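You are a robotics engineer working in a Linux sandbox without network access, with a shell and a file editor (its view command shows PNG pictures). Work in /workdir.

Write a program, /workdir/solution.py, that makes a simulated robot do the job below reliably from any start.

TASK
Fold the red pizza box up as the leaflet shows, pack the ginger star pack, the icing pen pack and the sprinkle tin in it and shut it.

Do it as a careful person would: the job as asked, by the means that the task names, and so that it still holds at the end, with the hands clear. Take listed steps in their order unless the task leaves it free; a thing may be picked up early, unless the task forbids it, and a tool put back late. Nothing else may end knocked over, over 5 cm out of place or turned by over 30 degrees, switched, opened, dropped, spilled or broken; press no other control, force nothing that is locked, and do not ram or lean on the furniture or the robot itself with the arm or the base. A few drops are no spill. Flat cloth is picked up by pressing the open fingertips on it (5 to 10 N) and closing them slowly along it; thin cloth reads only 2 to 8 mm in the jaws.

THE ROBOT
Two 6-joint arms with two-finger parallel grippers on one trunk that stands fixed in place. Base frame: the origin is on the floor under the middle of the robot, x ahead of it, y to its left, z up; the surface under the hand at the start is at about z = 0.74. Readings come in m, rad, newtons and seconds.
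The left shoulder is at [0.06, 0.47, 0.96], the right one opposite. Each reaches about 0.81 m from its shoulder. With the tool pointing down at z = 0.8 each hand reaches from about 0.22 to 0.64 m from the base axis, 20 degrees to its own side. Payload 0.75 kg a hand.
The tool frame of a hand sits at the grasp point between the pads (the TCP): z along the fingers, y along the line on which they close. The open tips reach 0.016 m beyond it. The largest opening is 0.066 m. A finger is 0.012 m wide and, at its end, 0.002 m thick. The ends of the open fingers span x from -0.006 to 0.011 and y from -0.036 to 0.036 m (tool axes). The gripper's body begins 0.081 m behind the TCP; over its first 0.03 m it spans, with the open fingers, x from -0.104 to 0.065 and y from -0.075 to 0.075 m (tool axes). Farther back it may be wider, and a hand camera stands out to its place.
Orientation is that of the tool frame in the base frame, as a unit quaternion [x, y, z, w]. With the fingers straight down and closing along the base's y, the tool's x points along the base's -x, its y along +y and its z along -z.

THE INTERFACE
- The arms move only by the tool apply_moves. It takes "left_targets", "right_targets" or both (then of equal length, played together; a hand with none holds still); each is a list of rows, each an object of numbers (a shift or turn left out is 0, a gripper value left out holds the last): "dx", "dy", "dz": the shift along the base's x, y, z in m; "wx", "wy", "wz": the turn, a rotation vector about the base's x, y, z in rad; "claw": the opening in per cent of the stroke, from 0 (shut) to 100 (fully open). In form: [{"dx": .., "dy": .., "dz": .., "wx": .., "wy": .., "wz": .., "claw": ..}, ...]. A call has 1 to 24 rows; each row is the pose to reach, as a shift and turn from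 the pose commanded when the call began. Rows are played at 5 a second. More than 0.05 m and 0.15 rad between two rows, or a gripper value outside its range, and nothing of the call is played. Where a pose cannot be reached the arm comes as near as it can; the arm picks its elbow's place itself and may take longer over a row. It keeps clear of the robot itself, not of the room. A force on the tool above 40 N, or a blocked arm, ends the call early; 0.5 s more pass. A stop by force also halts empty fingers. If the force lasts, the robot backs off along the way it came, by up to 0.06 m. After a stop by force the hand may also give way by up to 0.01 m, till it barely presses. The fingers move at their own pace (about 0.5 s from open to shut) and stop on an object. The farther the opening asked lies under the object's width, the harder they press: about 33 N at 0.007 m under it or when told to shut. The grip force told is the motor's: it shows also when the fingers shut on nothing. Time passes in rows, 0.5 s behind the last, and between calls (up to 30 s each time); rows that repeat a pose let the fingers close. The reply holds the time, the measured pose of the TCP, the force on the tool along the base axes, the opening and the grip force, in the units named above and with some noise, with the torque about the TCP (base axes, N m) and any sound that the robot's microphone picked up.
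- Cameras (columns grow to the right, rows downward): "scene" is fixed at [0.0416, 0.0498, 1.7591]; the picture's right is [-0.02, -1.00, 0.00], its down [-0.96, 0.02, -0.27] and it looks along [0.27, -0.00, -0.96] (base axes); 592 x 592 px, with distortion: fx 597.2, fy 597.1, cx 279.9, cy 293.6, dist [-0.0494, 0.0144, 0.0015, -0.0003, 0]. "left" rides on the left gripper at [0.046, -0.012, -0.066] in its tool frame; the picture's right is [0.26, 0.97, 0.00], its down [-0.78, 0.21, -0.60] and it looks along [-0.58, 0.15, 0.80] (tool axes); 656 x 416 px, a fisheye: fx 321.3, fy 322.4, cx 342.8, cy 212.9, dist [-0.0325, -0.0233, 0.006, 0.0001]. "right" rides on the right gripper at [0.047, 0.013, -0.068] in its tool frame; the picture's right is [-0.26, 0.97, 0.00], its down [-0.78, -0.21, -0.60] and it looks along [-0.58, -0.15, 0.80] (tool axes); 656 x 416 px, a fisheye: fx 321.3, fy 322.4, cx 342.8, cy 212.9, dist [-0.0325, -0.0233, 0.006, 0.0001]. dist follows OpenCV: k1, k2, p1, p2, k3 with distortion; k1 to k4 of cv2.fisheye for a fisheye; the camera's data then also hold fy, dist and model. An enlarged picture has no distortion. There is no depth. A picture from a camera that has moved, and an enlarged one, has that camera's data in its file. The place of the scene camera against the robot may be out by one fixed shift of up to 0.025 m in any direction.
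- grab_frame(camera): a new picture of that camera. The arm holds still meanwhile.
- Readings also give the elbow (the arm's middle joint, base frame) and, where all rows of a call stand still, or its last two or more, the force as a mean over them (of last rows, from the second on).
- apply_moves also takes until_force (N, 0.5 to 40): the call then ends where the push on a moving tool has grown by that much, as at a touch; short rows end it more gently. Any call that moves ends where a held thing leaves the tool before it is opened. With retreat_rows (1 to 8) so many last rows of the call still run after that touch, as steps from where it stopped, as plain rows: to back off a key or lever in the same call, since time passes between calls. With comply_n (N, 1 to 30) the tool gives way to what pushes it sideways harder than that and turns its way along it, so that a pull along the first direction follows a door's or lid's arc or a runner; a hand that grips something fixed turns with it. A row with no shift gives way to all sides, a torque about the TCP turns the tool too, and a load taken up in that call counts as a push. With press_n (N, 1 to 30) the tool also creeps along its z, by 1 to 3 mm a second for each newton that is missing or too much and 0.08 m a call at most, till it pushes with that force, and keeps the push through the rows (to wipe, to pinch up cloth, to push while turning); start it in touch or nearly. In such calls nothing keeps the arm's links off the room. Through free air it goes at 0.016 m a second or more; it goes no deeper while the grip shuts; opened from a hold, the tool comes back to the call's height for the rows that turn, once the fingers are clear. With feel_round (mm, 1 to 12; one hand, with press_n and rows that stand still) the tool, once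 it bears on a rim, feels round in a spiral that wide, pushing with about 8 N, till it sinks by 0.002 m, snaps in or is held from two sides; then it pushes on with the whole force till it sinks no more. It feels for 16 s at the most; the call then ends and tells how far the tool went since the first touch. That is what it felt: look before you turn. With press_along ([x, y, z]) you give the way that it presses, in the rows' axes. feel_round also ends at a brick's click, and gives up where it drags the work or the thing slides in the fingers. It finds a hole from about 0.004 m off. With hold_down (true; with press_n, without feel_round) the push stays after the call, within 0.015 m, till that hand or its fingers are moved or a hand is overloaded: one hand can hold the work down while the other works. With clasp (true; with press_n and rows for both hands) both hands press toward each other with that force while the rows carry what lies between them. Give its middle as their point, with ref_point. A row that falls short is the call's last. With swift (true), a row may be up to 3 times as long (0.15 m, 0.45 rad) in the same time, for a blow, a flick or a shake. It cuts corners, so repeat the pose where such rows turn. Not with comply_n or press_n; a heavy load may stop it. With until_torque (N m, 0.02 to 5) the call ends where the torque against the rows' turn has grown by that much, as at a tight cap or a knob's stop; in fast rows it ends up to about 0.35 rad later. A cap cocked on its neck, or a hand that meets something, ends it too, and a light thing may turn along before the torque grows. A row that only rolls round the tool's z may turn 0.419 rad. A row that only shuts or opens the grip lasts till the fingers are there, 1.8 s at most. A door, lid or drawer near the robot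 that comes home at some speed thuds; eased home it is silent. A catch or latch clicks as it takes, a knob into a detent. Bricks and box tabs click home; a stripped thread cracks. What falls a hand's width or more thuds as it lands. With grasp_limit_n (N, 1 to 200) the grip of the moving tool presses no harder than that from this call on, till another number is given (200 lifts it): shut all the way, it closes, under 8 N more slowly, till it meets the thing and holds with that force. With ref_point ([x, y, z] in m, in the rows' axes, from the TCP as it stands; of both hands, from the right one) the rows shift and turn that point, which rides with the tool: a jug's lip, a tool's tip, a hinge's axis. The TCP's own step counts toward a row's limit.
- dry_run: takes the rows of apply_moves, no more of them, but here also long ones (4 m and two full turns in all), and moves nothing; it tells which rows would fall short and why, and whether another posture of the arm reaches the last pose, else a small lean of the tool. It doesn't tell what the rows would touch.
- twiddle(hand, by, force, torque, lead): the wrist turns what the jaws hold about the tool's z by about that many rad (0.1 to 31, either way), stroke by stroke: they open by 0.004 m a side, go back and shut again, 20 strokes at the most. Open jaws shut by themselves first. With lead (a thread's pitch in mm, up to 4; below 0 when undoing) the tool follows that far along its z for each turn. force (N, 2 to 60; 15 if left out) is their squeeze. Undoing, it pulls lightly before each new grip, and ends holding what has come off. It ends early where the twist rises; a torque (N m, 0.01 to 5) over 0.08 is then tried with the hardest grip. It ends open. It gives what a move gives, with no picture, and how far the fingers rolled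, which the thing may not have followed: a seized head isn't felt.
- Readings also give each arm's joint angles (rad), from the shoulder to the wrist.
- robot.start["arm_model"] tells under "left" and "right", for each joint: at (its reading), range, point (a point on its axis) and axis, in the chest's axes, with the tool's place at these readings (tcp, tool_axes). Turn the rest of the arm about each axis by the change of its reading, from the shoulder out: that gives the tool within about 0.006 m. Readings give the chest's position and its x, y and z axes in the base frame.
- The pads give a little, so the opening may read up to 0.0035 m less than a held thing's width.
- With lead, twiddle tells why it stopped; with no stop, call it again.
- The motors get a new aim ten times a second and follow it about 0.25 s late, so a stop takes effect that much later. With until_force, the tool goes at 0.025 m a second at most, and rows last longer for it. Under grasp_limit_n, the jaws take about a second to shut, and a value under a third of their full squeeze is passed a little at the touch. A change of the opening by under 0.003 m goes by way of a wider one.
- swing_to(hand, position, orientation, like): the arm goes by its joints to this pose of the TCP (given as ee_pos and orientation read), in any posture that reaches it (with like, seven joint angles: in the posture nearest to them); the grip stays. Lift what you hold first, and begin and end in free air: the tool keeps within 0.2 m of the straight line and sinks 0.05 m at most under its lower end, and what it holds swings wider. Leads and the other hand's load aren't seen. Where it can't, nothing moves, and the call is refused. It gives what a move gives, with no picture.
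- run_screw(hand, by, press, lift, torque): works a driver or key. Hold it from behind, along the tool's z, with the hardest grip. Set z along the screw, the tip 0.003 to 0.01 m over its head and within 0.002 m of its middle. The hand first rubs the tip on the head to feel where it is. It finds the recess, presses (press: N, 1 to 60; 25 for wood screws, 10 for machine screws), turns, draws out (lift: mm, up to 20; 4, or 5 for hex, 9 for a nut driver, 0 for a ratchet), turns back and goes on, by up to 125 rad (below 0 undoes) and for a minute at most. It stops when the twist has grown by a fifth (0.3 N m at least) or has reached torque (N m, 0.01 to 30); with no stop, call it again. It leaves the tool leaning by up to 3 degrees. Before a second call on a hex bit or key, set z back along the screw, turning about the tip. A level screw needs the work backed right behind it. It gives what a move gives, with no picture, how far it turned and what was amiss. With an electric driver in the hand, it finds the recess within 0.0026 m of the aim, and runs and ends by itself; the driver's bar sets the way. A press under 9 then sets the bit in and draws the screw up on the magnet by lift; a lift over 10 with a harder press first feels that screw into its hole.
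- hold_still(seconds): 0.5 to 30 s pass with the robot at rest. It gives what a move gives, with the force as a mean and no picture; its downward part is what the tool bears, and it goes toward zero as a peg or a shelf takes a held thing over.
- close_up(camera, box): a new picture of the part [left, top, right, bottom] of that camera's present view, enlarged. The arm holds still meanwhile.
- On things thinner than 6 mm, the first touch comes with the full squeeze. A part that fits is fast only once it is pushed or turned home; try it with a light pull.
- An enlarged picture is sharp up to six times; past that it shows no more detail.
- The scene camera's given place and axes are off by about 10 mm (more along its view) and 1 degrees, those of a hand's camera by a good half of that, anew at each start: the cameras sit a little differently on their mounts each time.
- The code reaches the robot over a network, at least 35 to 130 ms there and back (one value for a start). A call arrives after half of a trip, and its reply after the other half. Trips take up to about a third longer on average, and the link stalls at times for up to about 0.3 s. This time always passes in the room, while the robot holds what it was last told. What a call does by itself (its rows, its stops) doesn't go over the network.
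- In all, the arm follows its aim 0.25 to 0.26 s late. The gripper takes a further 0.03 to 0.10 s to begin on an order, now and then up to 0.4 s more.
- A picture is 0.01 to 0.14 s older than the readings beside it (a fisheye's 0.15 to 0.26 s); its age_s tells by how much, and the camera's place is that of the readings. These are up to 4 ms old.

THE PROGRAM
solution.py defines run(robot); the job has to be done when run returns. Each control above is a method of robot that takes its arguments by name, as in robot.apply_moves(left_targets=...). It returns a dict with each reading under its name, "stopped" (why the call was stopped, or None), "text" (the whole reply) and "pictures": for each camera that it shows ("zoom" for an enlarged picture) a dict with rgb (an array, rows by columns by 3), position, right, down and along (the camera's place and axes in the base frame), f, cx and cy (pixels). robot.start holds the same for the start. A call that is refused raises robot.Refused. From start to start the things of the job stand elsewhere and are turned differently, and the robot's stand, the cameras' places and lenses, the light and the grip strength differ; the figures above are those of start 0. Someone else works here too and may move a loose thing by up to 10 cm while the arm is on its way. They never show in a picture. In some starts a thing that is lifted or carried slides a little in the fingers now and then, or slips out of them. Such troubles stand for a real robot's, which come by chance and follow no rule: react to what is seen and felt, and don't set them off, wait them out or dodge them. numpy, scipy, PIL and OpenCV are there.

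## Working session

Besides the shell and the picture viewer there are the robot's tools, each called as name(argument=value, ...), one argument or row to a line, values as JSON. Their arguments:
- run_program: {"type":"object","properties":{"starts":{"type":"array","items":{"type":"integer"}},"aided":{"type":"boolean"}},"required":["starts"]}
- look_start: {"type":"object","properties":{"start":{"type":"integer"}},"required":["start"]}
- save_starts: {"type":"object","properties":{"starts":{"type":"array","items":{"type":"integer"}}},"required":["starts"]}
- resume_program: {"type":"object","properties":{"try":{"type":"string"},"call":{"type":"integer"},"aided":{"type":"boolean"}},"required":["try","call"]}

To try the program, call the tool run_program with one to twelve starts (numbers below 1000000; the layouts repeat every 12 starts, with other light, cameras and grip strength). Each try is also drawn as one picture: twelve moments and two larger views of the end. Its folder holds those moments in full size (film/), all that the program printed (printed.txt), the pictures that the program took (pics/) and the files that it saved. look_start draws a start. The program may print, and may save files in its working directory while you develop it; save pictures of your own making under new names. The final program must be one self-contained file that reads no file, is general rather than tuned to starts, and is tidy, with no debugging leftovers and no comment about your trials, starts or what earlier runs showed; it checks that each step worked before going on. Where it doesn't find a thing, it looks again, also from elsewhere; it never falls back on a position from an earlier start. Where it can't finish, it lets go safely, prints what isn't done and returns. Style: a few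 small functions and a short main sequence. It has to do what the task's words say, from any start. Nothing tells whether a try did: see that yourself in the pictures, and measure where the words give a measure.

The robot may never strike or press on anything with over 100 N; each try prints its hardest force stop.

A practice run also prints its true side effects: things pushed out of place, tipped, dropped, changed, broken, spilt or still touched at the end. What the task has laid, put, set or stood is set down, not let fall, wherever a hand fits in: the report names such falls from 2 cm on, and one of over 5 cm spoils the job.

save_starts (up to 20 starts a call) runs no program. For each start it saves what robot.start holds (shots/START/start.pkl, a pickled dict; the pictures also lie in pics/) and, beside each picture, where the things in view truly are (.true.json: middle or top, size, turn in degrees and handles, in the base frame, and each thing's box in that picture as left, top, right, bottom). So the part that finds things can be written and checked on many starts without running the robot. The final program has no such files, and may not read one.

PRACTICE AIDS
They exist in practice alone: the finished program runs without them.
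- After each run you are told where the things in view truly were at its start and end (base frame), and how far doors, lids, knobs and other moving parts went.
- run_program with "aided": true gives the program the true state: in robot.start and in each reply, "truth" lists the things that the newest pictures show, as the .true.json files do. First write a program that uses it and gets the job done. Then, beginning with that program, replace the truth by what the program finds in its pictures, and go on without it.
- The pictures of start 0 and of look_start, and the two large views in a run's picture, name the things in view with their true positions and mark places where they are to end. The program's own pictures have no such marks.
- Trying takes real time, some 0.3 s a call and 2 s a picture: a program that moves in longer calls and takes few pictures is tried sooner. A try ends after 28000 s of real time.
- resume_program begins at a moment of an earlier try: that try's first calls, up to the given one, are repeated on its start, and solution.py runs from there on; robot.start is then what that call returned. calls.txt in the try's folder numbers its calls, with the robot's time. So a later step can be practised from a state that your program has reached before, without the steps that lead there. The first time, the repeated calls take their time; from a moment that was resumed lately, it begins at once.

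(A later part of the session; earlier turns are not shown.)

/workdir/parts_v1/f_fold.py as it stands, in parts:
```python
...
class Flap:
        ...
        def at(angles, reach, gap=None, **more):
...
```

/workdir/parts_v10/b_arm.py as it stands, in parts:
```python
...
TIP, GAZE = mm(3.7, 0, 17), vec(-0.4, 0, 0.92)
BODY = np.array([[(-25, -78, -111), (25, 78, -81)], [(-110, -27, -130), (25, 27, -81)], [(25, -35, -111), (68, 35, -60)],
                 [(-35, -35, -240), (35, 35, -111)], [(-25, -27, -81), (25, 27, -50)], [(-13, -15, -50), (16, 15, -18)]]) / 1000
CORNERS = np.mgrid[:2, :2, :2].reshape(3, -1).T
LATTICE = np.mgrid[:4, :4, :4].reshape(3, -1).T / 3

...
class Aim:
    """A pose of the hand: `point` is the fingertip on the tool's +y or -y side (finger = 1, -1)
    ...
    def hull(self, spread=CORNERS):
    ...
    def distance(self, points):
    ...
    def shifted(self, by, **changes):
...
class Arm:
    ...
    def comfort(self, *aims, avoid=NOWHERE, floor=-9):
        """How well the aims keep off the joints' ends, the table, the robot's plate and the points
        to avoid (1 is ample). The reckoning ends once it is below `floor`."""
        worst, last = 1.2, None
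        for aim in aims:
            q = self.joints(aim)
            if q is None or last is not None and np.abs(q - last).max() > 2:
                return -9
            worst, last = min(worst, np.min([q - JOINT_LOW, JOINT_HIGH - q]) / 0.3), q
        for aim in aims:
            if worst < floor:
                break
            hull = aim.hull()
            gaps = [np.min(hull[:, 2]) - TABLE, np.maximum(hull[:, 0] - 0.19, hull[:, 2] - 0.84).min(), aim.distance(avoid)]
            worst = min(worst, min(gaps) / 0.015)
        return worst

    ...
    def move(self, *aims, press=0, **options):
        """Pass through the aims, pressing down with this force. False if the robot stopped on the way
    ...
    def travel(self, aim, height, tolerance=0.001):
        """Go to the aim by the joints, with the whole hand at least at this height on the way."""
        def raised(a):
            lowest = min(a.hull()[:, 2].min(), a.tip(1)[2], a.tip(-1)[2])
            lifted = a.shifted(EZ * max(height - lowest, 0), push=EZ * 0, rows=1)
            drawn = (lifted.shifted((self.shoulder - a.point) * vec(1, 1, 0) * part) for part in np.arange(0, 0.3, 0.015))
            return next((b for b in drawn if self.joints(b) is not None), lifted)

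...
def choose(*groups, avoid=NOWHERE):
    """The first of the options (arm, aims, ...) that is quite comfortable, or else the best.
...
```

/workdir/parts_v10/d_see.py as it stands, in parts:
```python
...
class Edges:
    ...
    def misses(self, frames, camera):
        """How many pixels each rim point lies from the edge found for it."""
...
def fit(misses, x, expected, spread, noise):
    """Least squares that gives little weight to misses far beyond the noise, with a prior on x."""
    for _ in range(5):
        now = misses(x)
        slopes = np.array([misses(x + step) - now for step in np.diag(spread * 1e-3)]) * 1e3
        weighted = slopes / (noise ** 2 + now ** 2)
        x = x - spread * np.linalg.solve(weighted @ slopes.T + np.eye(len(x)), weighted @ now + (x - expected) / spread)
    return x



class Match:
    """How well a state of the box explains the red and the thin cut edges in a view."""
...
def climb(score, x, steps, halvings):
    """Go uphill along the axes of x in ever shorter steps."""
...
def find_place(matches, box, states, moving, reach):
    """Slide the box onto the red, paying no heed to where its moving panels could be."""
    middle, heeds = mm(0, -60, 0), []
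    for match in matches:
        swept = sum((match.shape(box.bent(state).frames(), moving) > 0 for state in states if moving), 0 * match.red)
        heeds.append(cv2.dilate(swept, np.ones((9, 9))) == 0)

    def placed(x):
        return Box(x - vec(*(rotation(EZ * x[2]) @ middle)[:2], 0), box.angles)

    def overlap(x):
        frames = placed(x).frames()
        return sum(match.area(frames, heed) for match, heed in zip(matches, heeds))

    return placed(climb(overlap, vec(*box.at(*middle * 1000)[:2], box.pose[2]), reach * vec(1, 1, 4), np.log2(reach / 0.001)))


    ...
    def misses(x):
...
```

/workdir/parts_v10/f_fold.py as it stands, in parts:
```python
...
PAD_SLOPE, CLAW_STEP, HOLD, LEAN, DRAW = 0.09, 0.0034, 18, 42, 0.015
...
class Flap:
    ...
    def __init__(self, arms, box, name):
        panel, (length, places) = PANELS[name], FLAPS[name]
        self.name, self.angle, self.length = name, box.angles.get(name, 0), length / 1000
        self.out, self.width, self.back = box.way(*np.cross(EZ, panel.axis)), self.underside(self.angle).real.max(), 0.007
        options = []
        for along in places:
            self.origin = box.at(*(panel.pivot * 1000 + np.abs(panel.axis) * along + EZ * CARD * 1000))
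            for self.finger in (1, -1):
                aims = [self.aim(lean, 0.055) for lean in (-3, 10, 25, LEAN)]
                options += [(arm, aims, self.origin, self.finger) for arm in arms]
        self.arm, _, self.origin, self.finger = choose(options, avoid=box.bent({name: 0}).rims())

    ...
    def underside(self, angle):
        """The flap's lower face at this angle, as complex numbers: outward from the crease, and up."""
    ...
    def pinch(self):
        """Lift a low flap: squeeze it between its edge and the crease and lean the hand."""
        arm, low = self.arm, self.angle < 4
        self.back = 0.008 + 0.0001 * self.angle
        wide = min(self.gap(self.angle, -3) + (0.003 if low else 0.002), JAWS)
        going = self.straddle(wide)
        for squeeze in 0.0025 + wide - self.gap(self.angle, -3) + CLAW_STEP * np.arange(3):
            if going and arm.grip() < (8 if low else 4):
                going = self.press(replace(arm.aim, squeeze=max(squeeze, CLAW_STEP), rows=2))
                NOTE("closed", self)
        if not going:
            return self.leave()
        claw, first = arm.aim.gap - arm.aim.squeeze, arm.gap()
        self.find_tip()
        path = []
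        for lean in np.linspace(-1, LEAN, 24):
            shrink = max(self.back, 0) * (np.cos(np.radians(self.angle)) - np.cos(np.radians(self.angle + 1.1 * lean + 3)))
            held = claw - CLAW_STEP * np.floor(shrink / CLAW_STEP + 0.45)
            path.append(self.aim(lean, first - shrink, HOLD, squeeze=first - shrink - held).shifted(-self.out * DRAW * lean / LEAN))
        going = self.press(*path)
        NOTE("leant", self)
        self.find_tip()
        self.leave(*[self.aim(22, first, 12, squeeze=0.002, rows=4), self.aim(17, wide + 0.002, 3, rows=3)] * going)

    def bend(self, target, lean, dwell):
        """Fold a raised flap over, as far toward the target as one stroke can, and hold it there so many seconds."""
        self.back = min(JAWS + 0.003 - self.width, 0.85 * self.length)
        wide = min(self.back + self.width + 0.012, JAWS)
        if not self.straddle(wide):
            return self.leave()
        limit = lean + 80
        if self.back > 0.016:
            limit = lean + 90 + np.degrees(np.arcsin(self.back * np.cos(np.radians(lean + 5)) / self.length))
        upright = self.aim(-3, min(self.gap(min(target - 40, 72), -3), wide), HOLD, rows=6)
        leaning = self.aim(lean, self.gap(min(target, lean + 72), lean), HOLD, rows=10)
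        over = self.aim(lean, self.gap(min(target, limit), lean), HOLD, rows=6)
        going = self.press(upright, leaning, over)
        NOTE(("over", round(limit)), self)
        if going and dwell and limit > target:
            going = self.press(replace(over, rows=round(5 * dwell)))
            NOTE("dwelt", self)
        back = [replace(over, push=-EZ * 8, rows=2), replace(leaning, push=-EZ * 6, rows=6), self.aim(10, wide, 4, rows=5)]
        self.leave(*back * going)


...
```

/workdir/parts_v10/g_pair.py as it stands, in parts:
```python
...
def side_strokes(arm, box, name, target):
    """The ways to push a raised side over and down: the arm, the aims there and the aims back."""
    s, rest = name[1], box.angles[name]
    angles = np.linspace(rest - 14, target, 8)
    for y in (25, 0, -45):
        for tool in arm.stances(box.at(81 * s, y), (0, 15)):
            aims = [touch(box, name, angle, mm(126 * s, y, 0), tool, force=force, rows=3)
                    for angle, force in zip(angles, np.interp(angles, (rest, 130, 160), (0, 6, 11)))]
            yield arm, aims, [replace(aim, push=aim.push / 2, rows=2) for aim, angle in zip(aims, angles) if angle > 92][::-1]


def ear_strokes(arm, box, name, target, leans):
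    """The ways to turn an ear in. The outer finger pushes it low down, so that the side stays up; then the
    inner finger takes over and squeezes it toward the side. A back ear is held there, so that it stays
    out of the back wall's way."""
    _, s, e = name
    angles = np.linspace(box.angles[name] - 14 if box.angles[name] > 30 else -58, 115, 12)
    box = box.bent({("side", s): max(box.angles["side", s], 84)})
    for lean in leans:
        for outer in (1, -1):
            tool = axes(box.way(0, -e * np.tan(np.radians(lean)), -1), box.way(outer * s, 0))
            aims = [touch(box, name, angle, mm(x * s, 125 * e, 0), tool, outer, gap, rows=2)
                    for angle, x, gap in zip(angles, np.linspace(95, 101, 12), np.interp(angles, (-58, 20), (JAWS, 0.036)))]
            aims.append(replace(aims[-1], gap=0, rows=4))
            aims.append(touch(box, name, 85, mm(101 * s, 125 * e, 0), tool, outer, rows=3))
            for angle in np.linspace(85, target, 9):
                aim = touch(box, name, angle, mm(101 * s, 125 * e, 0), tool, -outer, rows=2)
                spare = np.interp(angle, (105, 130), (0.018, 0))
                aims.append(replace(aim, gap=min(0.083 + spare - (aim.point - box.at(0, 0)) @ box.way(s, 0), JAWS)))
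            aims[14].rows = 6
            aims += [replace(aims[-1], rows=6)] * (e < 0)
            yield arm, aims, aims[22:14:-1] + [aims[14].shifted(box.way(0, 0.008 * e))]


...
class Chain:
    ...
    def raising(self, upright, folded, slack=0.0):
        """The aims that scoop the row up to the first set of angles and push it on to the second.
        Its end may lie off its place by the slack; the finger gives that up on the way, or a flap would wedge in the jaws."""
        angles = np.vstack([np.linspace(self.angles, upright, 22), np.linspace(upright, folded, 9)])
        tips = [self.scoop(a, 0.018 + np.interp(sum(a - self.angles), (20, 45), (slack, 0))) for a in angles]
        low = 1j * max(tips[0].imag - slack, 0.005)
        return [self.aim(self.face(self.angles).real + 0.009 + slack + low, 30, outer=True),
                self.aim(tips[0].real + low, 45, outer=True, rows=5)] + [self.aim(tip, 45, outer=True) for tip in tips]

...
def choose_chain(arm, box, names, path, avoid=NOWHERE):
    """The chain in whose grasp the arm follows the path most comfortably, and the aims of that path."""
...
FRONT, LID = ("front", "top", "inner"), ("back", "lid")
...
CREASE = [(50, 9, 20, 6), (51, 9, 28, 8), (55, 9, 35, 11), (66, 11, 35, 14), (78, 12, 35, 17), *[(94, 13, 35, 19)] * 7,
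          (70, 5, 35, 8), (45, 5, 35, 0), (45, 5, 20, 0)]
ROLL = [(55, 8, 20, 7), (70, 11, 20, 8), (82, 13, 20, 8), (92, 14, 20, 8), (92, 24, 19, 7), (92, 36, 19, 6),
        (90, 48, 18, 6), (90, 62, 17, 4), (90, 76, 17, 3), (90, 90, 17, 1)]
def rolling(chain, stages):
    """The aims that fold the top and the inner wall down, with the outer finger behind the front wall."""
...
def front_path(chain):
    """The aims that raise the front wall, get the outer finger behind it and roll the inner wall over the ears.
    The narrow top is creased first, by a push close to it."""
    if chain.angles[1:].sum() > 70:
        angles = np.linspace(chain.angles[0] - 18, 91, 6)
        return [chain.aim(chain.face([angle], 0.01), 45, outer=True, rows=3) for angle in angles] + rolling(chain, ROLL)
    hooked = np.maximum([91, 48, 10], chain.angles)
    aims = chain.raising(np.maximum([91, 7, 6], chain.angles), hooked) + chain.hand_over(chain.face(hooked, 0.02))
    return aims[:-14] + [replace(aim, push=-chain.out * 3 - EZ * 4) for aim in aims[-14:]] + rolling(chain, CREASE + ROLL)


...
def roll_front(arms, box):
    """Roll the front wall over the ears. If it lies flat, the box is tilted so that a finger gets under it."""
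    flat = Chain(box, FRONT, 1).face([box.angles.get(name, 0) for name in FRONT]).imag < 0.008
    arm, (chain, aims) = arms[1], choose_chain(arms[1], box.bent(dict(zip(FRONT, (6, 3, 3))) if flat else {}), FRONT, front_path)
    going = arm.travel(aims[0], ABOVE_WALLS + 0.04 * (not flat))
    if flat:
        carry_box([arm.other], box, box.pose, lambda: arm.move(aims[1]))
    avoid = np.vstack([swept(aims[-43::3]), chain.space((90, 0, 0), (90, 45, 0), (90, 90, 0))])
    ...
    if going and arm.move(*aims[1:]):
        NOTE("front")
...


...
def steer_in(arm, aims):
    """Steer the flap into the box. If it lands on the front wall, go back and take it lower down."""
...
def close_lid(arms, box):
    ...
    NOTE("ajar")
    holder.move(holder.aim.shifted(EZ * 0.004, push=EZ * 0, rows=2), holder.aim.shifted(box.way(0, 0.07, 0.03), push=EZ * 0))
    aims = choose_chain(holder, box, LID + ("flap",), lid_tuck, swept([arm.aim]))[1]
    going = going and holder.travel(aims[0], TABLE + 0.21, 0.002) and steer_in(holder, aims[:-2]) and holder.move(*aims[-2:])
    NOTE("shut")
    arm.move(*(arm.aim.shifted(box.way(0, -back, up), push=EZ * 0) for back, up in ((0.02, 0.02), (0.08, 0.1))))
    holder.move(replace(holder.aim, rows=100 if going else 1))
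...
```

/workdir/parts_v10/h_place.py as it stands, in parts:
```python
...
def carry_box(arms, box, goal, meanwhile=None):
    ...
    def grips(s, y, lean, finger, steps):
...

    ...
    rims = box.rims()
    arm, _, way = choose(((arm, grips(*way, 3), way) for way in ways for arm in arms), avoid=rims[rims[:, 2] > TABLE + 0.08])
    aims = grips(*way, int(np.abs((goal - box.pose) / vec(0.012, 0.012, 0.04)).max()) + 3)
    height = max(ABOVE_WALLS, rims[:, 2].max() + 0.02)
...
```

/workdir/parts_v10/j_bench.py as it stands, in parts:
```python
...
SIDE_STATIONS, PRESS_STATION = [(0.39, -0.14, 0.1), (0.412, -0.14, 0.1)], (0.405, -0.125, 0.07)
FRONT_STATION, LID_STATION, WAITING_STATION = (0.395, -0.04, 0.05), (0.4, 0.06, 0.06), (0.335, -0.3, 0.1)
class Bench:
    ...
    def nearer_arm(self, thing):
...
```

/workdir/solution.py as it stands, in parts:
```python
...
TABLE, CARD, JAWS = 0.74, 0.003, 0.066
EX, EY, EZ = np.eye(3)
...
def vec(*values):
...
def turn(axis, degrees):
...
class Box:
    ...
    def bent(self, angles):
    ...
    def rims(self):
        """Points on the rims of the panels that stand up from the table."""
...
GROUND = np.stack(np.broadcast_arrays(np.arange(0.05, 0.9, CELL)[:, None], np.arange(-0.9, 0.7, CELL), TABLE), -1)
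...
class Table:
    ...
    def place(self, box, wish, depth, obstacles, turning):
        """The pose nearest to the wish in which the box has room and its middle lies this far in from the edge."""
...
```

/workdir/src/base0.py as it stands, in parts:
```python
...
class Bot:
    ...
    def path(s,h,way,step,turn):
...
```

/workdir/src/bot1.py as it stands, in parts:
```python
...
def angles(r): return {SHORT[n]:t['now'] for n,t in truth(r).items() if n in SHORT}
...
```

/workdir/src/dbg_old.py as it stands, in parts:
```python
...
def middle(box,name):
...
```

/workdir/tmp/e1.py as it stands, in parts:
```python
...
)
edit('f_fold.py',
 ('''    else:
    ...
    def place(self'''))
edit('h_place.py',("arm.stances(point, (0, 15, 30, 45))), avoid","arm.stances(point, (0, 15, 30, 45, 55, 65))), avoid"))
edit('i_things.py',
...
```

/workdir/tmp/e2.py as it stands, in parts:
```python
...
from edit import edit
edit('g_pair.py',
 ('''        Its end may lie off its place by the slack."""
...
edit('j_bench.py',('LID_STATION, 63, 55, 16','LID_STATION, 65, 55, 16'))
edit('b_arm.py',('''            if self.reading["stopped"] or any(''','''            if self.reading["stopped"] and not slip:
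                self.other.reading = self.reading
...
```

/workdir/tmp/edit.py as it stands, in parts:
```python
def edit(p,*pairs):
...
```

```bash
cd /workdir; cat parts/i_things.py parts/j_bench.py parts/z_run.py
```

```text
# ---------------------------------------------------------------- the things to pack

RAYS = np.stack([np.cos(np.radians(np.arange(0, 360, 10))), np.sin(np.radians(np.arange(0, 360, 10)))])


@dataclass
class Thing:
    """A pack or a round tin: its size, its colours in various lights (HSV ranges of top and side), its row in the box (mm)
    and where it was seen last (x, y, yaw)."""
    name: str
    size: np.ndarray
    paints: list
    row: float
    pose: np.ndarray = None

    def round(self):
        return self.size[0] == self.size[1]

    def corners(self, pose, foot=TABLE):
        plan = RAYS.T if self.round() else CORNERS[::2, :2] * 2 - 1
        plan = plan * self.size[:2] / 2 @ rotation(EZ * pose[2])[:2, :2].T + pose[:2]
        return np.vstack([np.c_[plan, np.full(len(plan), z)] for z in (foot, foot + self.size[2])])

    def match(self, view, masks, blob, foot):
        """How far (in metres) the outline that fits the blob best usually misses it, and the pose of that outline."""
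        camera, reach, seen = view.camera(), blob @ RAYS, (blob @ RAYS).max(0) + 0.7
        free = sample(cv2.erode(view.arm.mask, np.ones((5, 5)), borderValue=0), blob[reach.argmax(0)]) > 0.99
        grid = GROUND.reshape(-1, 3)[::3] + EZ * self.size[2] / 2
        offs = np.linalg.norm(view.project(grid, camera) - blob.mean(0), axis=1)
        middle = grid[offs.argmin()]

        def misses(pose):
            lower, upper = np.split(view.project(self.corners(pose, foot), camera) @ RAYS, 2)
            return (np.clip(seen, upper.max(0), np.maximum(lower, upper).max(0)) - seen)[free]

        if free.sum() < 24 or offs.min() > 20:
            return 1, None
        pose = min((vec(*middle[:2], yaw) for yaw in np.radians(np.arange(0, 180, 10))), key=lambda p: np.std(misses(p)))
        for noise in (8, 3, 1.5):
            pose = fit(misses, pose, pose, vec(0.02, 0.02, 0.2), noise)
        outline = view.project(self.corners(pose, foot), camera).astype(np.int32)
        whole, top = (cv2.fillConvexPoly(0 * view.arm.mask, cv2.convexHull(part), 1) * view.arm.mask
                      for part in (outline, np.split(outline, 2)[1]))
        if top[masks[0]].sum() <= 0.4 * top.sum() or whole[masks[-1]].sum() <= 0.02 * whole.sum():
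            return 1, None
        return np.percentile(np.abs(misses(pose)), 70) * np.linalg.norm(middle - camera[0]) / view.focal[0], pose

    def spot(self, view, foot=TABLE):
        """Look for the thing in the view. Returns how far its outline is missed; a rough match is kept as a hint."""
        hsv = cv2.cvtColor(cv2.GaussianBlur(view.rgb, (0, 0), 0.7), cv2.COLOR_RGB2HSV)
        painted = [[cv2.inRange(hsv, *shade) * view.arm.mask > 250 for shade in paint] for paint in self.paints]
        found = [self.match(view, masks, blob, foot) for masks in painted for blob in blobs(np.any(masks, 0))]
        miss, pose = min(found, key=lambda f: f[0], default=(1, None))
        if miss < self.size[0] / 10:
            self.pose = pose
        return miss

    def guess(self, views):
        """Take the middlemost of the places where the views show the thing."""
        poses = [self.pose for view in views if self.spot(view) < 0.003]
        self.pose = min(poses, key=lambda pose: np.linalg.norm((poses - pose)[:, :2], axis=1).sum(), default=None)


def blobs(mask):
    """The outlines of the largest patches."""
    closed = cv2.morphologyEx(mask.astype(np.uint8), cv2.MORPH_CLOSE, np.ones((7, 7)))
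    contours = cv2.findContours(closed, cv2.RETR_EXTERNAL, cv2.CHAIN_APPROX_NONE)[0]
    return [c[:, 0] for c in sorted(contours, key=cv2.contourArea)[:-9:-1] if cv2.contourArea(c) > 200]


def things():
    green = [[((40, least, 30), (92, 255, 255))] for least in (35, 70)]
    blue = [[((98, least, 30), (135, 255, 255))] for least in (45, 80, 120)]
    white_and_orange = [[((0, 0, 120), (180, most, 255)), ((13, 160, 30), (28, 255, 255))] for most in (15, 30, 50, 80)]
    return [Thing("ginger star pack", mm(115, 52, 26), green, 40), Thing("icing pen pack", mm(110, 38, 20), blue, -5.5),
            Thing("sprinkle tin", mm(46, 46, 26), white_and_orange, -56)]


def looks(arm, target, distance):
    """The aims from which the camera sees the target, from all round and then from farther off."""
    outs = [(slant, turn(EZ, heading) @ EX) for headings in ((180, 0), (90, 270)) for slant in (0.45, 0.8, 1.2) for heading in headings]
    aims = [arm.gaze(target + (distance + more) * unit(slant * out + EZ), target, np.cross(out, EZ))
            for more in (0, 0.08, 0.16) for slant, out in outs]
    return [aim for aim in aims if arm.comfort(aim) > 0.3]


def find(arm, box, thing):
    """Look for the thing till it is seen well from near by, where it was expected."""
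    places = [(0.45, 0.28), (0.62, 0.25), (0.3, 0.35), (0.55, 0.05), (0.5, 0.5), (0.3, 0.15)] * vec(1, arm.side)
    far, fails = cycle(product((0, 5, 10), [box.pose[:2], *places])), 0
    for _ in range(30):
        near = thing.pose is not None and fails < 4
        choice, place = (fails, thing.pose[:2]) if near else next(far)
        target = vec(*place, TABLE + 0.015)
        aims = looks(arm, target, 0.2 if near else 0.32)
        if aims:
            arm.travel(aims[choice % len(aims)], ABOVE_WALLS, 0.01)
        miss = thing.spot(arm.look(), box.ground(target))
        NOTE(("saw", 1000 * miss))
        if near and miss < 0.003 and np.linalg.norm(thing.pose[:2] - place) < 0.03:
            return
        fails = fails + 1 if near or miss > thing.size[0] / 10 else 0
    raise Failed(f"the {thing.name} was not found")


def grips(arm, box, thing, goal):
    """The ways to take the thing across its width, carry it level and set it down at the goal: the arm and its aims."""
    width, height = thing.size[1], thing.size[2] - 0.014
    take, put = (vec(*pose[:2], box.ground(pose) + height) for pose in (thing.pose, goal))
    way = [take] + [vec(*point[:2], ABOVE_WALLS + 0.005) for point in np.linspace(take, put, 7)] + [put]
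    lasts = goal[2] + np.pi * (vec(0, 1) - thing.round() / 2)
    firsts = thing.pose[2] + vec(0, np.pi)
    if thing.round():
        firsts = lasts if box.ground(thing.pose) > TABLE else np.arange(8) * np.pi / 4
    for lean, first, last in product((0, 0.25, -0.25, 0.5, -0.5), firsts, lasts):
        yaws = first + ((last - first + np.pi) % (2 * np.pi) - np.pi) * np.clip(np.arange(-1, 8) / 6, 0, 1)
        yield arm, [Aim(point, rotation(EZ * yaw) @ axes(vec(lean, 0, -1), EY), width, squeeze=0.006)
                    for point, yaw in zip(way, yaws)], goal


def transfer(arm, box, thing, aims, goal):
    """Pick the thing up, carry it higher than the box's walls and set it down."""
    def loose(aim, room):
        return replace(aim, gap=min(aim.gap + room, JAWS), squeeze=0, push=EZ * 0, rows=4)

    def holds():
        return arm.grip() > 6 and abs(arm.gap() - take.gap) < 0.006

    take, *way, put = aims
    ready = loose(take, 0.008 if box.ground(thing.pose) > TABLE else 0.02)
    if arm.travel(ready.shifted(EZ * 0.025), ABOVE_WALLS, 0.002) and arm.settle(ready, 0.002):
        arm.move(replace(take, rows=5))
        NOTE("gripped")
    if holds() and arm.move(*way) and holds() and arm.settle(way[-1], 0.002) and arm.settle(put.shifted(EZ * 0.035)):
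        NOTE("carried")
        arm.move(put.shifted(EZ * 0.004, rows=6), replace(put, push=-EZ * 4, rows=4))
        thing.pose = goal
        NOTE("set")
    elif holds() and arm.aim.point[2] > take.point[2] + 0.01:
        back = [replace(arm.aim, point=vec(*arm.aim.point[:2], way[0].point[2])), way[0], replace(take, rows=8)]
        arm.move(*(replace(aim, gap=take.gap, squeeze=take.squeeze) for aim in back))
        NOTE("back")
    arm.move(loose(replace(arm.aim, gap=take.gap), 0.005))
    let_go(arm)


def nudge(arm, box, thing):
    """Push a pack forward into its row with the edges of both fingers."""
    x, y = box.plan(thing.corners(thing.pose)).T

    def stroke_with(tool):
        flesh = FINGER @ tool.T
        lead = 1000 * np.max(flesh[flesh[:, 2] < 0.012] @ box.way(0, 1))
        return [Aim(box.at(np.clip(x.mean(), -10, 10), edge - lead, 1000 * (CARD + thing.size[2]) - 12), tool, 0.05, rows=rows)
                for edge, rows in ((y.min() - 5, 1), (thing.row - 500 * thing.size[1], 12))]

    tools = [axes(box.way(0, -lean, -1), box.way(s, 0)) for lean in (0, 0.2) for s in (1, -1)]
    start, end = choose((arm, stroke_with(tool)) for tool in tools)[1]
    if arm.travel(start.shifted(EZ * 0.02), ABOVE_WALLS, 0.002) and arm.move(replace(start, rows=4), end):
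        arm.settle(replace(end, rows=1), 0.002)
        thing.pose = vec(*box.at(x.mean(), thing.row)[:2], box.pose[2])
        NOTE("set")
    arm.move(arm.aim.shifted(box.way(0, -0.012), rows=2))
    let_go(arm)


def pulled(arm, thing):
    """The thing's pose after a pull toward the middle of the arm's reach."""
    return thing.pose + 0.045 * unit(vec(0.35, 0.3 * arm.side, thing.pose[2]) - thing.pose)


def pull_in(arm, box, thing):
    """Slide a thing that cannot be taken where it lies."""
    top, way = vec(*thing.pose[:2], TABLE + thing.size[2]), pulled(arm, thing) - thing.pose
    drag([arm], [top, top + unit(way) * thing.size[1] / 4], way, box.rims())
    thing.pose = pulled(arm, thing)


def move_thing(arm, box, thing, goals):
    """Carry the thing to one of the goals, or first pull it into reach."""
    options = [option for goal in goals for option in grips(arm, box, thing, goal)]
    if options and all(arm.comfort(*aims[:2]) < 0.15 for _, aims, _ in options):
        pull_in(arm, box, thing)
    else:
        transfer(arm, box, thing, *choose(options, avoid=box.rims())[1:])


def free_spots(arm, thing, taken):
    """The poses within easy reach in which the thing would lie on the table clear of what is taken, the nearest first."""
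    points = GROUND[::3, ::3, :2].reshape(-1, 2)
    points = points[(np.linalg.norm(points - arm.shoulder[:2], axis=1) < 0.63) & (np.linalg.norm(points - thing.pose[:2], axis=1) < 0.35)]
    for point in sorted(points, key=lambda point: np.linalg.norm(point - thing.pose[:2])):
        for pose in (vec(*point, yaw) for yaw in np.radians(np.arange(0, 180, 30))):
            corners = thing.corners(pose)
            if arm.table.depth(corners).min() > 0.03 and room(corners, *taken) > 0.02:
                yield pose


# ---------------------------------------------------------------- the job

SIDES, WINGS = [("side", -1), ("side", 1)], [("wing", 1), ("wing", -1)]
EARS = [("ear", s, e) for e in (-1, 1) for s in (1, -1)]
# Where the hands work best on the box (x, y), and how far in from the table's edge its middle has to lie.
SIDE_STATIONS, PRESS_STATION = [(0.39, -0.14, 0.1), (0.412, -0.14, 0.1)], (0.405, -0.125, 0.07)
FRONT_STATION, LID_STATION, WAITING_STATION = (0.395, -0.04, 0.05), (0.4, 0.06, 0.06), (0.335, -0.3, 0.1)


class Bench:
    """The two arms, right and left, the table, and the box and the things yet to pack as they were seen last."""

    def __init__(self, robot):
        self.arms = right, left = Arm(robot, "right"), Arm(robot, "left")
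        right.other, left.other = left, right
        self.table, self.box, self.things = None, None, things()

    def prepare(self):
        """Find the flat box and calibrate both arms on it, till their cameras agree on where it is."""
        right, left = self.arms
        for _ in range(3):
            left.park()
            self.box, views = survey(right)
            if calibrate(right, self.box, views, 0.006):
                right.park()
                more = survey(left)[1]
                if calibrate(left, self.box, more, 1e-5) and self.see() > 0.8:
                    return self.chart(views + more)
            right.error, left.error = np.zeros((2, 18))
            right.restart()
            left.restart()
        raise Failed("the arms could not be calibrated")

    def chart(self, views):
        self.table = self.arms[0].table = self.arms[1].table = Table(views, self.box)
        for thing in self.things:
            thing.guess(views)

    def obstacles(self, but=None):
        """The corners of the things that lie outside the box."""
        return [thing.corners(thing.pose) for thing in self.things
                if thing is not but and thing.pose is not None and self.box.ground(thing.pose) == TABLE]

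    def nearer_arm(self, thing):
        return self.arms[thing.pose is None or bool(thing.pose[1] > 0.03)]

    def angle(self, *names):
        return sum(self.box.angles.get(name, 0) for name in names)

    def see(self, *loose):
        """Look at the box with both hands' cameras, from other places too if need be; the loose creases may
        be at any angle. Returns the share of its edges that were found."""
        found, tall = [], "lid" in loose or self.angle("back") > 25
        for shift in (0, 0, 0), (-50, 0, 50), (40, 0, 30):
            for arm in sorted(self.arms, key=lambda arm: np.linalg.norm(arm.aim.point - self.box.at(0, 0))):
                aim = outlook(arm, self.box, shift, tall)
                if not (arm.watching and np.linalg.norm(arm.aim.point - aim.point) < 0.035):
                    arm.visit([aim], TABLE + 0.24 if tall else ABOVE_WALLS, 0.05)
                arm.watching = True
            views = [arm.look() for arm in self.arms]
            for off in [(0, 0, 0)] if not found else product((-0.05, 0.05), (-0.06, 0.06), (-0.15, 0.15)):
                found.append(fit_box(views, search_box(views, Box(self.box.pose + off, self.box.angles), loose)))
            box, share = max(found, key=lambda f: f[1])
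            SEEN(self, views, loose, box, share)
            if share > 0.62:
                break
        self.box = box
        return share

    def watch(self, *loose):
        if self.see(*loose) < 0.4:
            raise Failed("the box is not to be seen where and as it should be")

    def bring(self, station, slack=0.025):
        """Move the box as near to the station as there is room, unless it is about there. While flat it is not turned."""
        for _ in range(4):
            walled, yaw = max(map(self.angle, SIDES)) > 70, self.box.pose[2]
            wish = vec(*station[:2], 0) + (0 if walled else vec(max(-0.1 * np.sin(yaw), 0), 0, yaw))
            goal = self.table.place(self.box, wish, station[2], self.obstacles(), walled)
            off = max(np.linalg.norm(self.box.at(0, y) - Box(goal).at(0, y)) for y in (0, -200))
            margins = [self.table.margins(Box(pose, self.box.angles)) for pose in (goal, self.box.pose)]
            if off < slack and np.ptp(margins, axis=0).max() < 0.009:
                return
            NOTE(("goal", *goal))
            (carry_box if walled else drag_box)(self.arms, self.box, goal)
            self.box.pose = goal
            self.watch()

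    def fold(self, name, stroke, station, wanted, least, tries):
        """Repeat a stroke till the crease stays at the wanted angle."""
        before = -90
        for _ in range(tries):
            if self.angle(name) >= wanted:
                break
            self.bring(station, 0.028 if self.angle(name) > before + 2 else 0.012)
            before = self.angle(name)
            with suppress(Failed):
                stroke(self.arms, self.box, name)
            self.watch(name)
        if self.angle(name) < least:
            raise Failed(f"the {name if isinstance(name, str) else name[0]} stays at {self.angle(name):.0f} degrees")


def set_aside(bench, thing, needed):
    """Carry the thing clear of the needed places. A box that it keeps from its station draws back to make room."""
    if np.linalg.norm(bench.box.pose[:2] - PRESS_STATION[:2]) > 0.08:
        bench.bring(WAITING_STATION, 0.015)
    arm, others = bench.nearer_arm(thing), [other for other in bench.things if other is not thing and other.pose is not None]
    taken = [*needed, bench.box.corners(), *bench.table.fixtures, *bench.obstacles(thing),
             *(other.corners(pulled(arm, other)) for other in others)]
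    find(arm, bench.box, thing)
    if room(thing.corners(thing.pose), *needed) < 0.015:
        with suppress(Failed):
            move_thing(arm, bench.box, thing, islice(free_spots(arm, thing, taken), 10))
        find(arm, bench.box, thing)


def clear_way(bench):
    """Set aside the things that lie where both hands will work on the box."""
    places = [bench.table.place(bench.box, vec(x, y, 0), depth, [], True) for x, y, depth in (PRESS_STATION, FRONT_STATION)]
    needed = [Box(places[0], bench.box.angles).corners(), Box(places[1], {SIDES[1]: 40}).corners()]
    for thing in 3 * bench.things:
        if thing.pose is not None and room(thing.corners(thing.pose), *needed) < 0.015:
            set_aside(bench, thing, needed)


def fold_sides(bench):
    """Raise the sides before the right arm, or before the left if the table is turned that way, then press them."""
    mirror = vec(1, -1 if bench.table.inward[1] > 0.3 else 1, 1)
    for name, station in zip(SIDES, SIDE_STATIONS):
        bench.box.angles.update({("ear", name[1], e): 0 for e in (1, -1)})
        bench.fold(name, raise_flap, station * mirror, 76, 60, 22)
    clear_way(bench)
    for name in SIDES:
        bench.box.angles.update({("ear", name[1], e): -20 for e in (1, -1)})
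        bench.fold(name, press_side, PRESS_STATION, 87.5, 78, 2)


def fold_ears(bench):
    for name in EARS:
        bench.fold(name, turn_ear, FRONT_STATION, 80, 72, 4)


def fold_front(bench):
    """Roll the front wall till it stays upright, and press it till its tabs have clicked."""
    for _ in range(6):
        bench.bring(FRONT_STATION, 0.015)
        roll_front(bench.arms, bench.box)
        bench.watch(*FRONT)
        if bench.angle("front") > 80:
            seat_tabs(bench.arms, bench.box)
            bench.watch(*FRONT)
        if bench.angle("front") > 80:
            bench.box.angles.update(top=88, inner=92)
            if any(arm.clicks for arm in bench.arms):
                return
    if bench.angle("front") <= 80:
        raise Failed("the front wall does not lock")


def fold_lid_flaps(bench):
    for name in WINGS:
        bench.fold(name, raise_flap, LID_STATION, 80, 70, 22)
        bench.fold(name, raise_flap, LID_STATION, 88.5, 82, 3)
    for name in WINGS:
        bench.fold(name, raise_flap, LID_STATION, 88, 82, 2)
    bench.fold("flap", raise_flap, LID_STATION, 65, 55, 16)


def pack(bench, thing):
    """Move the thing till it is seen lying in its row. A pack is set down behind it, where the fingers have room."""
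    arm = bench.nearer_arm(thing)
    for attempt in range(14):
        bench.watch()
        bench.bring(LID_STATION if arm.side > 0 else PRESS_STATION, 0.015)
        box = bench.box
        find(arm, box, thing)
        x, y = box.plan(thing.corners(thing.pose)).T
        NOTE(("lies", *np.round([x.min(), x.max(), y.min(), y.max()])))
        behind, ahead = vec(thing.row - y.min(), y.max() - thing.row) - 500 * thing.size[1]
        if np.abs(x).max() < 74 and max(behind, ahead) < 5 + attempt / 4:
            return
        if np.abs(x).max() < 74 and ahead < 5 and y.min() > -52 and not thing.round():
            nudge(arm, box, thing)
        else:
            move_thing(arm, box, thing, [vec(*box.at(0, thing.row - (0 if thing.round() else 20))[:2], box.pose[2])])
    raise Failed(f"the {thing.name} does not lie in the box")


def pack_things(bench):
    while bench.things:
        pack(bench, bench.things[0])
        bench.things.pop(0)


def shut_lid(bench):
    for _ in range(7):
        bench.bring(LID_STATION)
        (lift_lid if bench.angle(*LID) < 7 else close_lid)(bench.arms, bench.box)
        bench.watch(*LID)
        if bench.angle("back") > 84 and bench.angle(*LID) > 173:
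            return
    raise Failed("the lid does not stay shut")


def run(robot):
    bench = Bench(robot)
    steps = [(Bench.prepare, "finding the box"), (fold_sides, "the sides"), (fold_ears, "the ears"),
             (fold_front, "the front wall"), (fold_lid_flaps, "the lid's wings and flap"),
             (pack_things, "packing"), (shut_lid, "shutting the lid")]
    try:
        while steps:
            steps[0][0](bench)
            steps.pop(0)
        print("The box is folded, packed and shut.")
    except Failed as reason:
        print(f"Stopped, because {reason}. Not done: {', '.join(name for _, name in steps)}.")
    for arm in bench.arms:
        with suppress(Failed):
            arm.move(replace(arm.aim, gap=min(arm.gap() + 0.01, JAWS), squeeze=0, push=EZ * 0, rows=3))
            arm.park(TABLE + 0.2)
```

```bash
cd /workdir; cat tmp/edit.py; cat > tmp/tidy1.py <<'EOF'
import sys; sys.path.insert(0,'tmp')
from edit import edit
P='parts/'
edit(P+'b_arm.py',
('''BODY = np.array([[(-25, -78, -111), (25, 78, -81)], [(-110, -27, -130), (25, 27, -81)], [(25, -35, -111), (68, 35, -60)],
                 [(-35, -35, -240), (35, 35, -111)], [(-25, -27, -81), (25, 27, -50)], [(-13, -15, -50), (16, 15, -18)]]) / 1000
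''','''BODY = np.array([[(-25, -78, -111), (25, 78, -81)], [(-110, -27, -130), (25, 27, -81)],
                 [(25, -35, -111), (68, 35, -60)], [(-35, -35, -240), (35, 35, -111)],
                 [(-25, -27, -81), (25, 27, -50)], [(-13, -15, -50), (16, 15, -18)]]) / 1000
'''),
('''            gaps = [np.min(hull[:, 2]) - TABLE, np.maximum(hull[:, 0] - 0.19, hull[:, 2] - 0.84).min(), aim.distance(avoid)]
            worst = min(worst, min(gaps) / 0.015)
''','''            plate = np.maximum(hull[:, 0] - 0.19, hull[:, 2] - 0.84).min()
            worst = min(worst, min(hull[:, 2].min() - TABLE, plate, aim.distance(avoid)) / 0.015)
'''),
('''            drawn = (lifted.shifted((self.shoulder - a.point) * vec(1, 1, 0) * part) for part in np.arange(0, 0.3, 0.015))
''','''            inward = (self.shoulder - a.point) * vec(1, 1, 0)
            drawn = (lifted.shifted(inward * part) for part in np.arange(0, 0.3, 0.015))
'''))
edit(P+'d_see.py',
('''    return x



class Match''','''    return x


class Match'''),
('''    return placed(climb(overlap, vec(*box.at(*middle * 1000)[:2], box.pose[2]), reach * vec(1, 1, 4), np.log2(reach / 0.001)))
''','''    start = vec(*box.at(*middle * 1000)[:2], box.pose[2])
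    return placed(climb(overlap, start, reach * vec(1, 1, 4), np.log2(reach / 0.001)))
'''))
edit(P+'f_fold.py',
('''        self.out, self.width, self.back = box.way(*np.cross(EZ, panel.axis)), self.underside(self.angle).real.max(), 0.007
        options = []
''','''        self.out, self.width = box.way(*np.cross(EZ, panel.axis)), self.underside(self.angle).real.max()
        self.back, options = 0.007, []
'''),
('''            shrink = max(self.back, 0) * (np.cos(np.radians(self.angle)) - np.cos(np.radians(self.angle + 1.1 * lean + 3)))
            held = claw - CLAW_STEP * np.floor(shrink / CLAW_STEP + 0.45)
            path.append(self.aim(lean, first - shrink, HOLD, squeeze=first - shrink - held).shifted(-self.out * DRAW * lean / LEAN))
''','''            was, becomes = np.cos(np.radians([self.angle, self.angle + 1.1 * lean + 3]))
            shrink = max(self.back, 0) * (was - becomes)
            held = claw - CLAW_STEP * np.floor(shrink / CLAW_STEP + 0.45)
            aim = self.aim(lean, first - shrink, HOLD, squeeze=first - shrink - held)
            path.append(aim.shifted(-self.out * DRAW * lean / LEAN))
'''),
('''        back = [replace(over, push=-EZ * 8, rows=2), replace(leaning, push=-EZ * 6, rows=6), self.aim(10, wide, 4, rows=5)]
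''','''        back = [replace(over, push=-EZ * 8, rows=2), replace(leaning, push=-EZ * 6, rows=6),
                self.aim(10, wide, 4, rows=5)]
'''))
edit(P+'g_pair.py',
('''            yield arm, aims, [replace(aim, push=aim.push / 2, rows=2) for aim, angle in zip(aims, angles) if angle > 92][::-1]
''','''            eased = [replace(aim, push=aim.push / 2, rows=2) for aim, angle in zip(aims, angles) if angle > 92]
            yield arm, aims, eased[::-1]
'''),
('''    box = box.bent({("side", s): max(box.angles["side", s], 84)})
''','''    gaps, box = np.interp(angles, (-58, 20), (JAWS, 0.036)), box.bent({("side", s): max(box.angles["side", s], 84)})
'''),
('''for angle, x, gap in zip(angles, np.linspace(95, 101, 12), np.interp(angles, (-58, 20), (JAWS, 0.036)))]''',
 '''for angle, x, gap in zip(angles, np.linspace(95, 101, 12), gaps)]'''),
('''        """The aims that scoop the row up to the first set of angles and push it on to the second.
        Its end may lie off its place by the slack; the finger gives that up on the way, or a flap would wedge in the jaws."""
''','''        """The aims that scoop the row up to the first set of angles and push it on to the second. Its end may
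        lie off its place by the slack; the finger gives that up on the way, or a flap would wedge in the jaws."""
'''),
('''    return aims[:-14] + [replace(aim, push=-chain.out * 3 - EZ * 4) for aim in aims[-14:]] + rolling(chain, CREASE + ROLL)
''','''    aims[-14:] = [replace(aim, push=-chain.out * 3 - EZ * 4) for aim in aims[-14:]]
    return aims + rolling(chain, CREASE + ROLL)
'''),
('''    arm, (chain, aims) = arms[1], choose_chain(arms[1], box.bent(dict(zip(FRONT, (6, 3, 3))) if flat else {}), FRONT, front_path)
''','''    arm, tilted = arms[1], dict(zip(FRONT, (6, 3, 3))) if flat else {}
    chain, aims = choose_chain(arm, box.bent(tilted), FRONT, front_path)
'''),
('''    holder.move(holder.aim.shifted(EZ * 0.004, push=EZ * 0, rows=2), holder.aim.shifted(box.way(0, 0.07, 0.03), push=EZ * 0))
''','''    eased = replace(holder.aim, push=EZ * 0)
    holder.move(eased.shifted(EZ * 0.004, rows=2), eased.shifted(box.way(0, 0.07, 0.03)))
'''),
('''    going = going and holder.travel(aims[0], TABLE + 0.21, 0.002) and steer_in(holder, aims[:-2]) and holder.move(*aims[-2:])
''','''    going = going and holder.travel(aims[0], TABLE + 0.21, 0.002)
    going = going and steer_in(holder, aims[:-2]) and holder.move(*aims[-2:])
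'''))
edit(P+'h_place.py',
('''    arm, _, way = choose(((arm, grips(*way, 3), way) for way in ways for arm in arms), avoid=rims[rims[:, 2] > TABLE + 0.08])
''','''    options = ((arm, grips(*way, 3), way) for way in ways for arm in arms)
    arm, _, way = choose(options, avoid=rims[rims[:, 2] > TABLE + 0.08])
'''))
edit(P+'i_things.py',
('''    """A pack or a round tin: its size, its colours in various lights (HSV ranges of top and side), its row in the box (mm)
    and where it was seen last (x, y, yaw)."""
''','''    """A pack or a round tin: its size, its colours in various lights (HSV ranges of top and side),
    its row in the box (mm) and where it was seen last (x, y, yaw)."""
'''),
('''        pose = min((vec(*middle[:2], yaw) for yaw in np.radians(np.arange(0, 180, 10))), key=lambda p: np.std(misses(p)))
''','''        poses = [vec(*middle[:2], yaw) for yaw in np.radians(np.arange(0, 180, 10))]
        pose = min(poses, key=lambda p: np.std(misses(p)))
'''),
('''    outs = [(slant, turn(EZ, heading) @ EX) for headings in ((180, 0), (90, 270)) for slant in (0.45, 0.8, 1.2) for heading in headings]
''','''    outs = [(slant, turn(EZ, heading) @ EX) for headings in ((180, 0), (90, 270)) for slant in (0.45, 0.8, 1.2)
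            for heading in headings]
'''),
('''        return [Aim(box.at(np.clip(x.mean(), -10, 10), edge - lead, 1000 * (CARD + thing.size[2]) - 12), tool, 0.05, rows=rows)
''','''        across, height = np.clip(x.mean(), -10, 10), 1000 * (CARD + thing.size[2]) - 12
        return [Aim(box.at(across, edge - lead, height), tool, 0.05, rows=rows)
'''),
('''    """The poses within easy reach in which the thing would lie on the table clear of what is taken, the nearest first."""
    points = GROUND[::3, ::3, :2].reshape(-1, 2)
    points = points[(np.linalg.norm(points - arm.shoulder[:2], axis=1) < 0.63) & (np.linalg.norm(points - thing.pose[:2], axis=1) < 0.35)]
    for point in sorted(points, key=lambda point: np.linalg.norm(point - thing.pose[:2])):
''','''    """The poses in easy reach in which the thing would lie on the table clear of what is taken, the nearest first."""
    points = GROUND[::3, ::3, :2].reshape(-1, 2)
    reach, way = (np.linalg.norm(points - start[:2], axis=1) for start in (arm.shoulder, thing.pose))
    for point in sorted(points[(reach < 0.63) & (way < 0.35)], key=lambda p: np.linalg.norm(p - thing.pose[:2])):
'''))
edit(P+'j_bench.py',
('''        """Move the box as near to the station as there is room, unless it is about there. While flat it is not turned."""
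''','''        """Move the box as near to the station as there is room, unless it is about there. A flat one is not turned."""
'''),
('''    arm, others = bench.nearer_arm(thing), [other for other in bench.things if other is not thing and other.pose is not None]
''','''    arm = bench.nearer_arm(thing)
    others = [other for other in bench.things if other is not thing and other.pose is not None]
'''),
('''    places = [bench.table.place(bench.box, vec(x, y, 0), depth, [], True) for x, y, depth in (PRESS_STATION, FRONT_STATION)]
''','''    places = [bench.table.place(bench.box, vec(x, y, 0), depth, [], True)
              for x, y, depth in (PRESS_STATION, FRONT_STATION)]
'''))
EOF
python3 tmp/tidy1.py; awk 'length>120 {print FILENAME": "FNR": "length}' parts/*.py
python3 - <<'EOF'
import glob,re
fs=sorted(glob.glob('/workdir/parts/[a-z]_*.py'))
for i,f in enumerate(fs):
    t=open(f).read().strip('\n')+'\n'
    if i: t='\n\n'+t
    open(f,'w').write(t)
EOF
./mk.sh; python3 - <<'EOF'
import re
t=open('/workdir/solution.py').read()
print([t[:m.start()].count('\n') for m in re.finditer(r'\n\n\n\n',t)])
compile(t,'s','exec')
EOF
python3 -m pyflakes solution.py 2>&1 | head; wc solution.py
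```

```text
def edit(p,*pairs):
    p='/workdir/parts/'+p if '/' not in p else '/workdir/'+p; s=open(p).read()
    for a,b in pairs:
        if isinstance(a,tuple): a=s[s.index(a[0]):s.index(a[1],s.index(a[0]))]
        assert s.count(a)==1,(p,a,s.count(a)); s=s.replace(a,b)
    open(p,'w').write(s)
[]
python3.13: No module named pyflakes
 1758 11169 88146 solution.py
```

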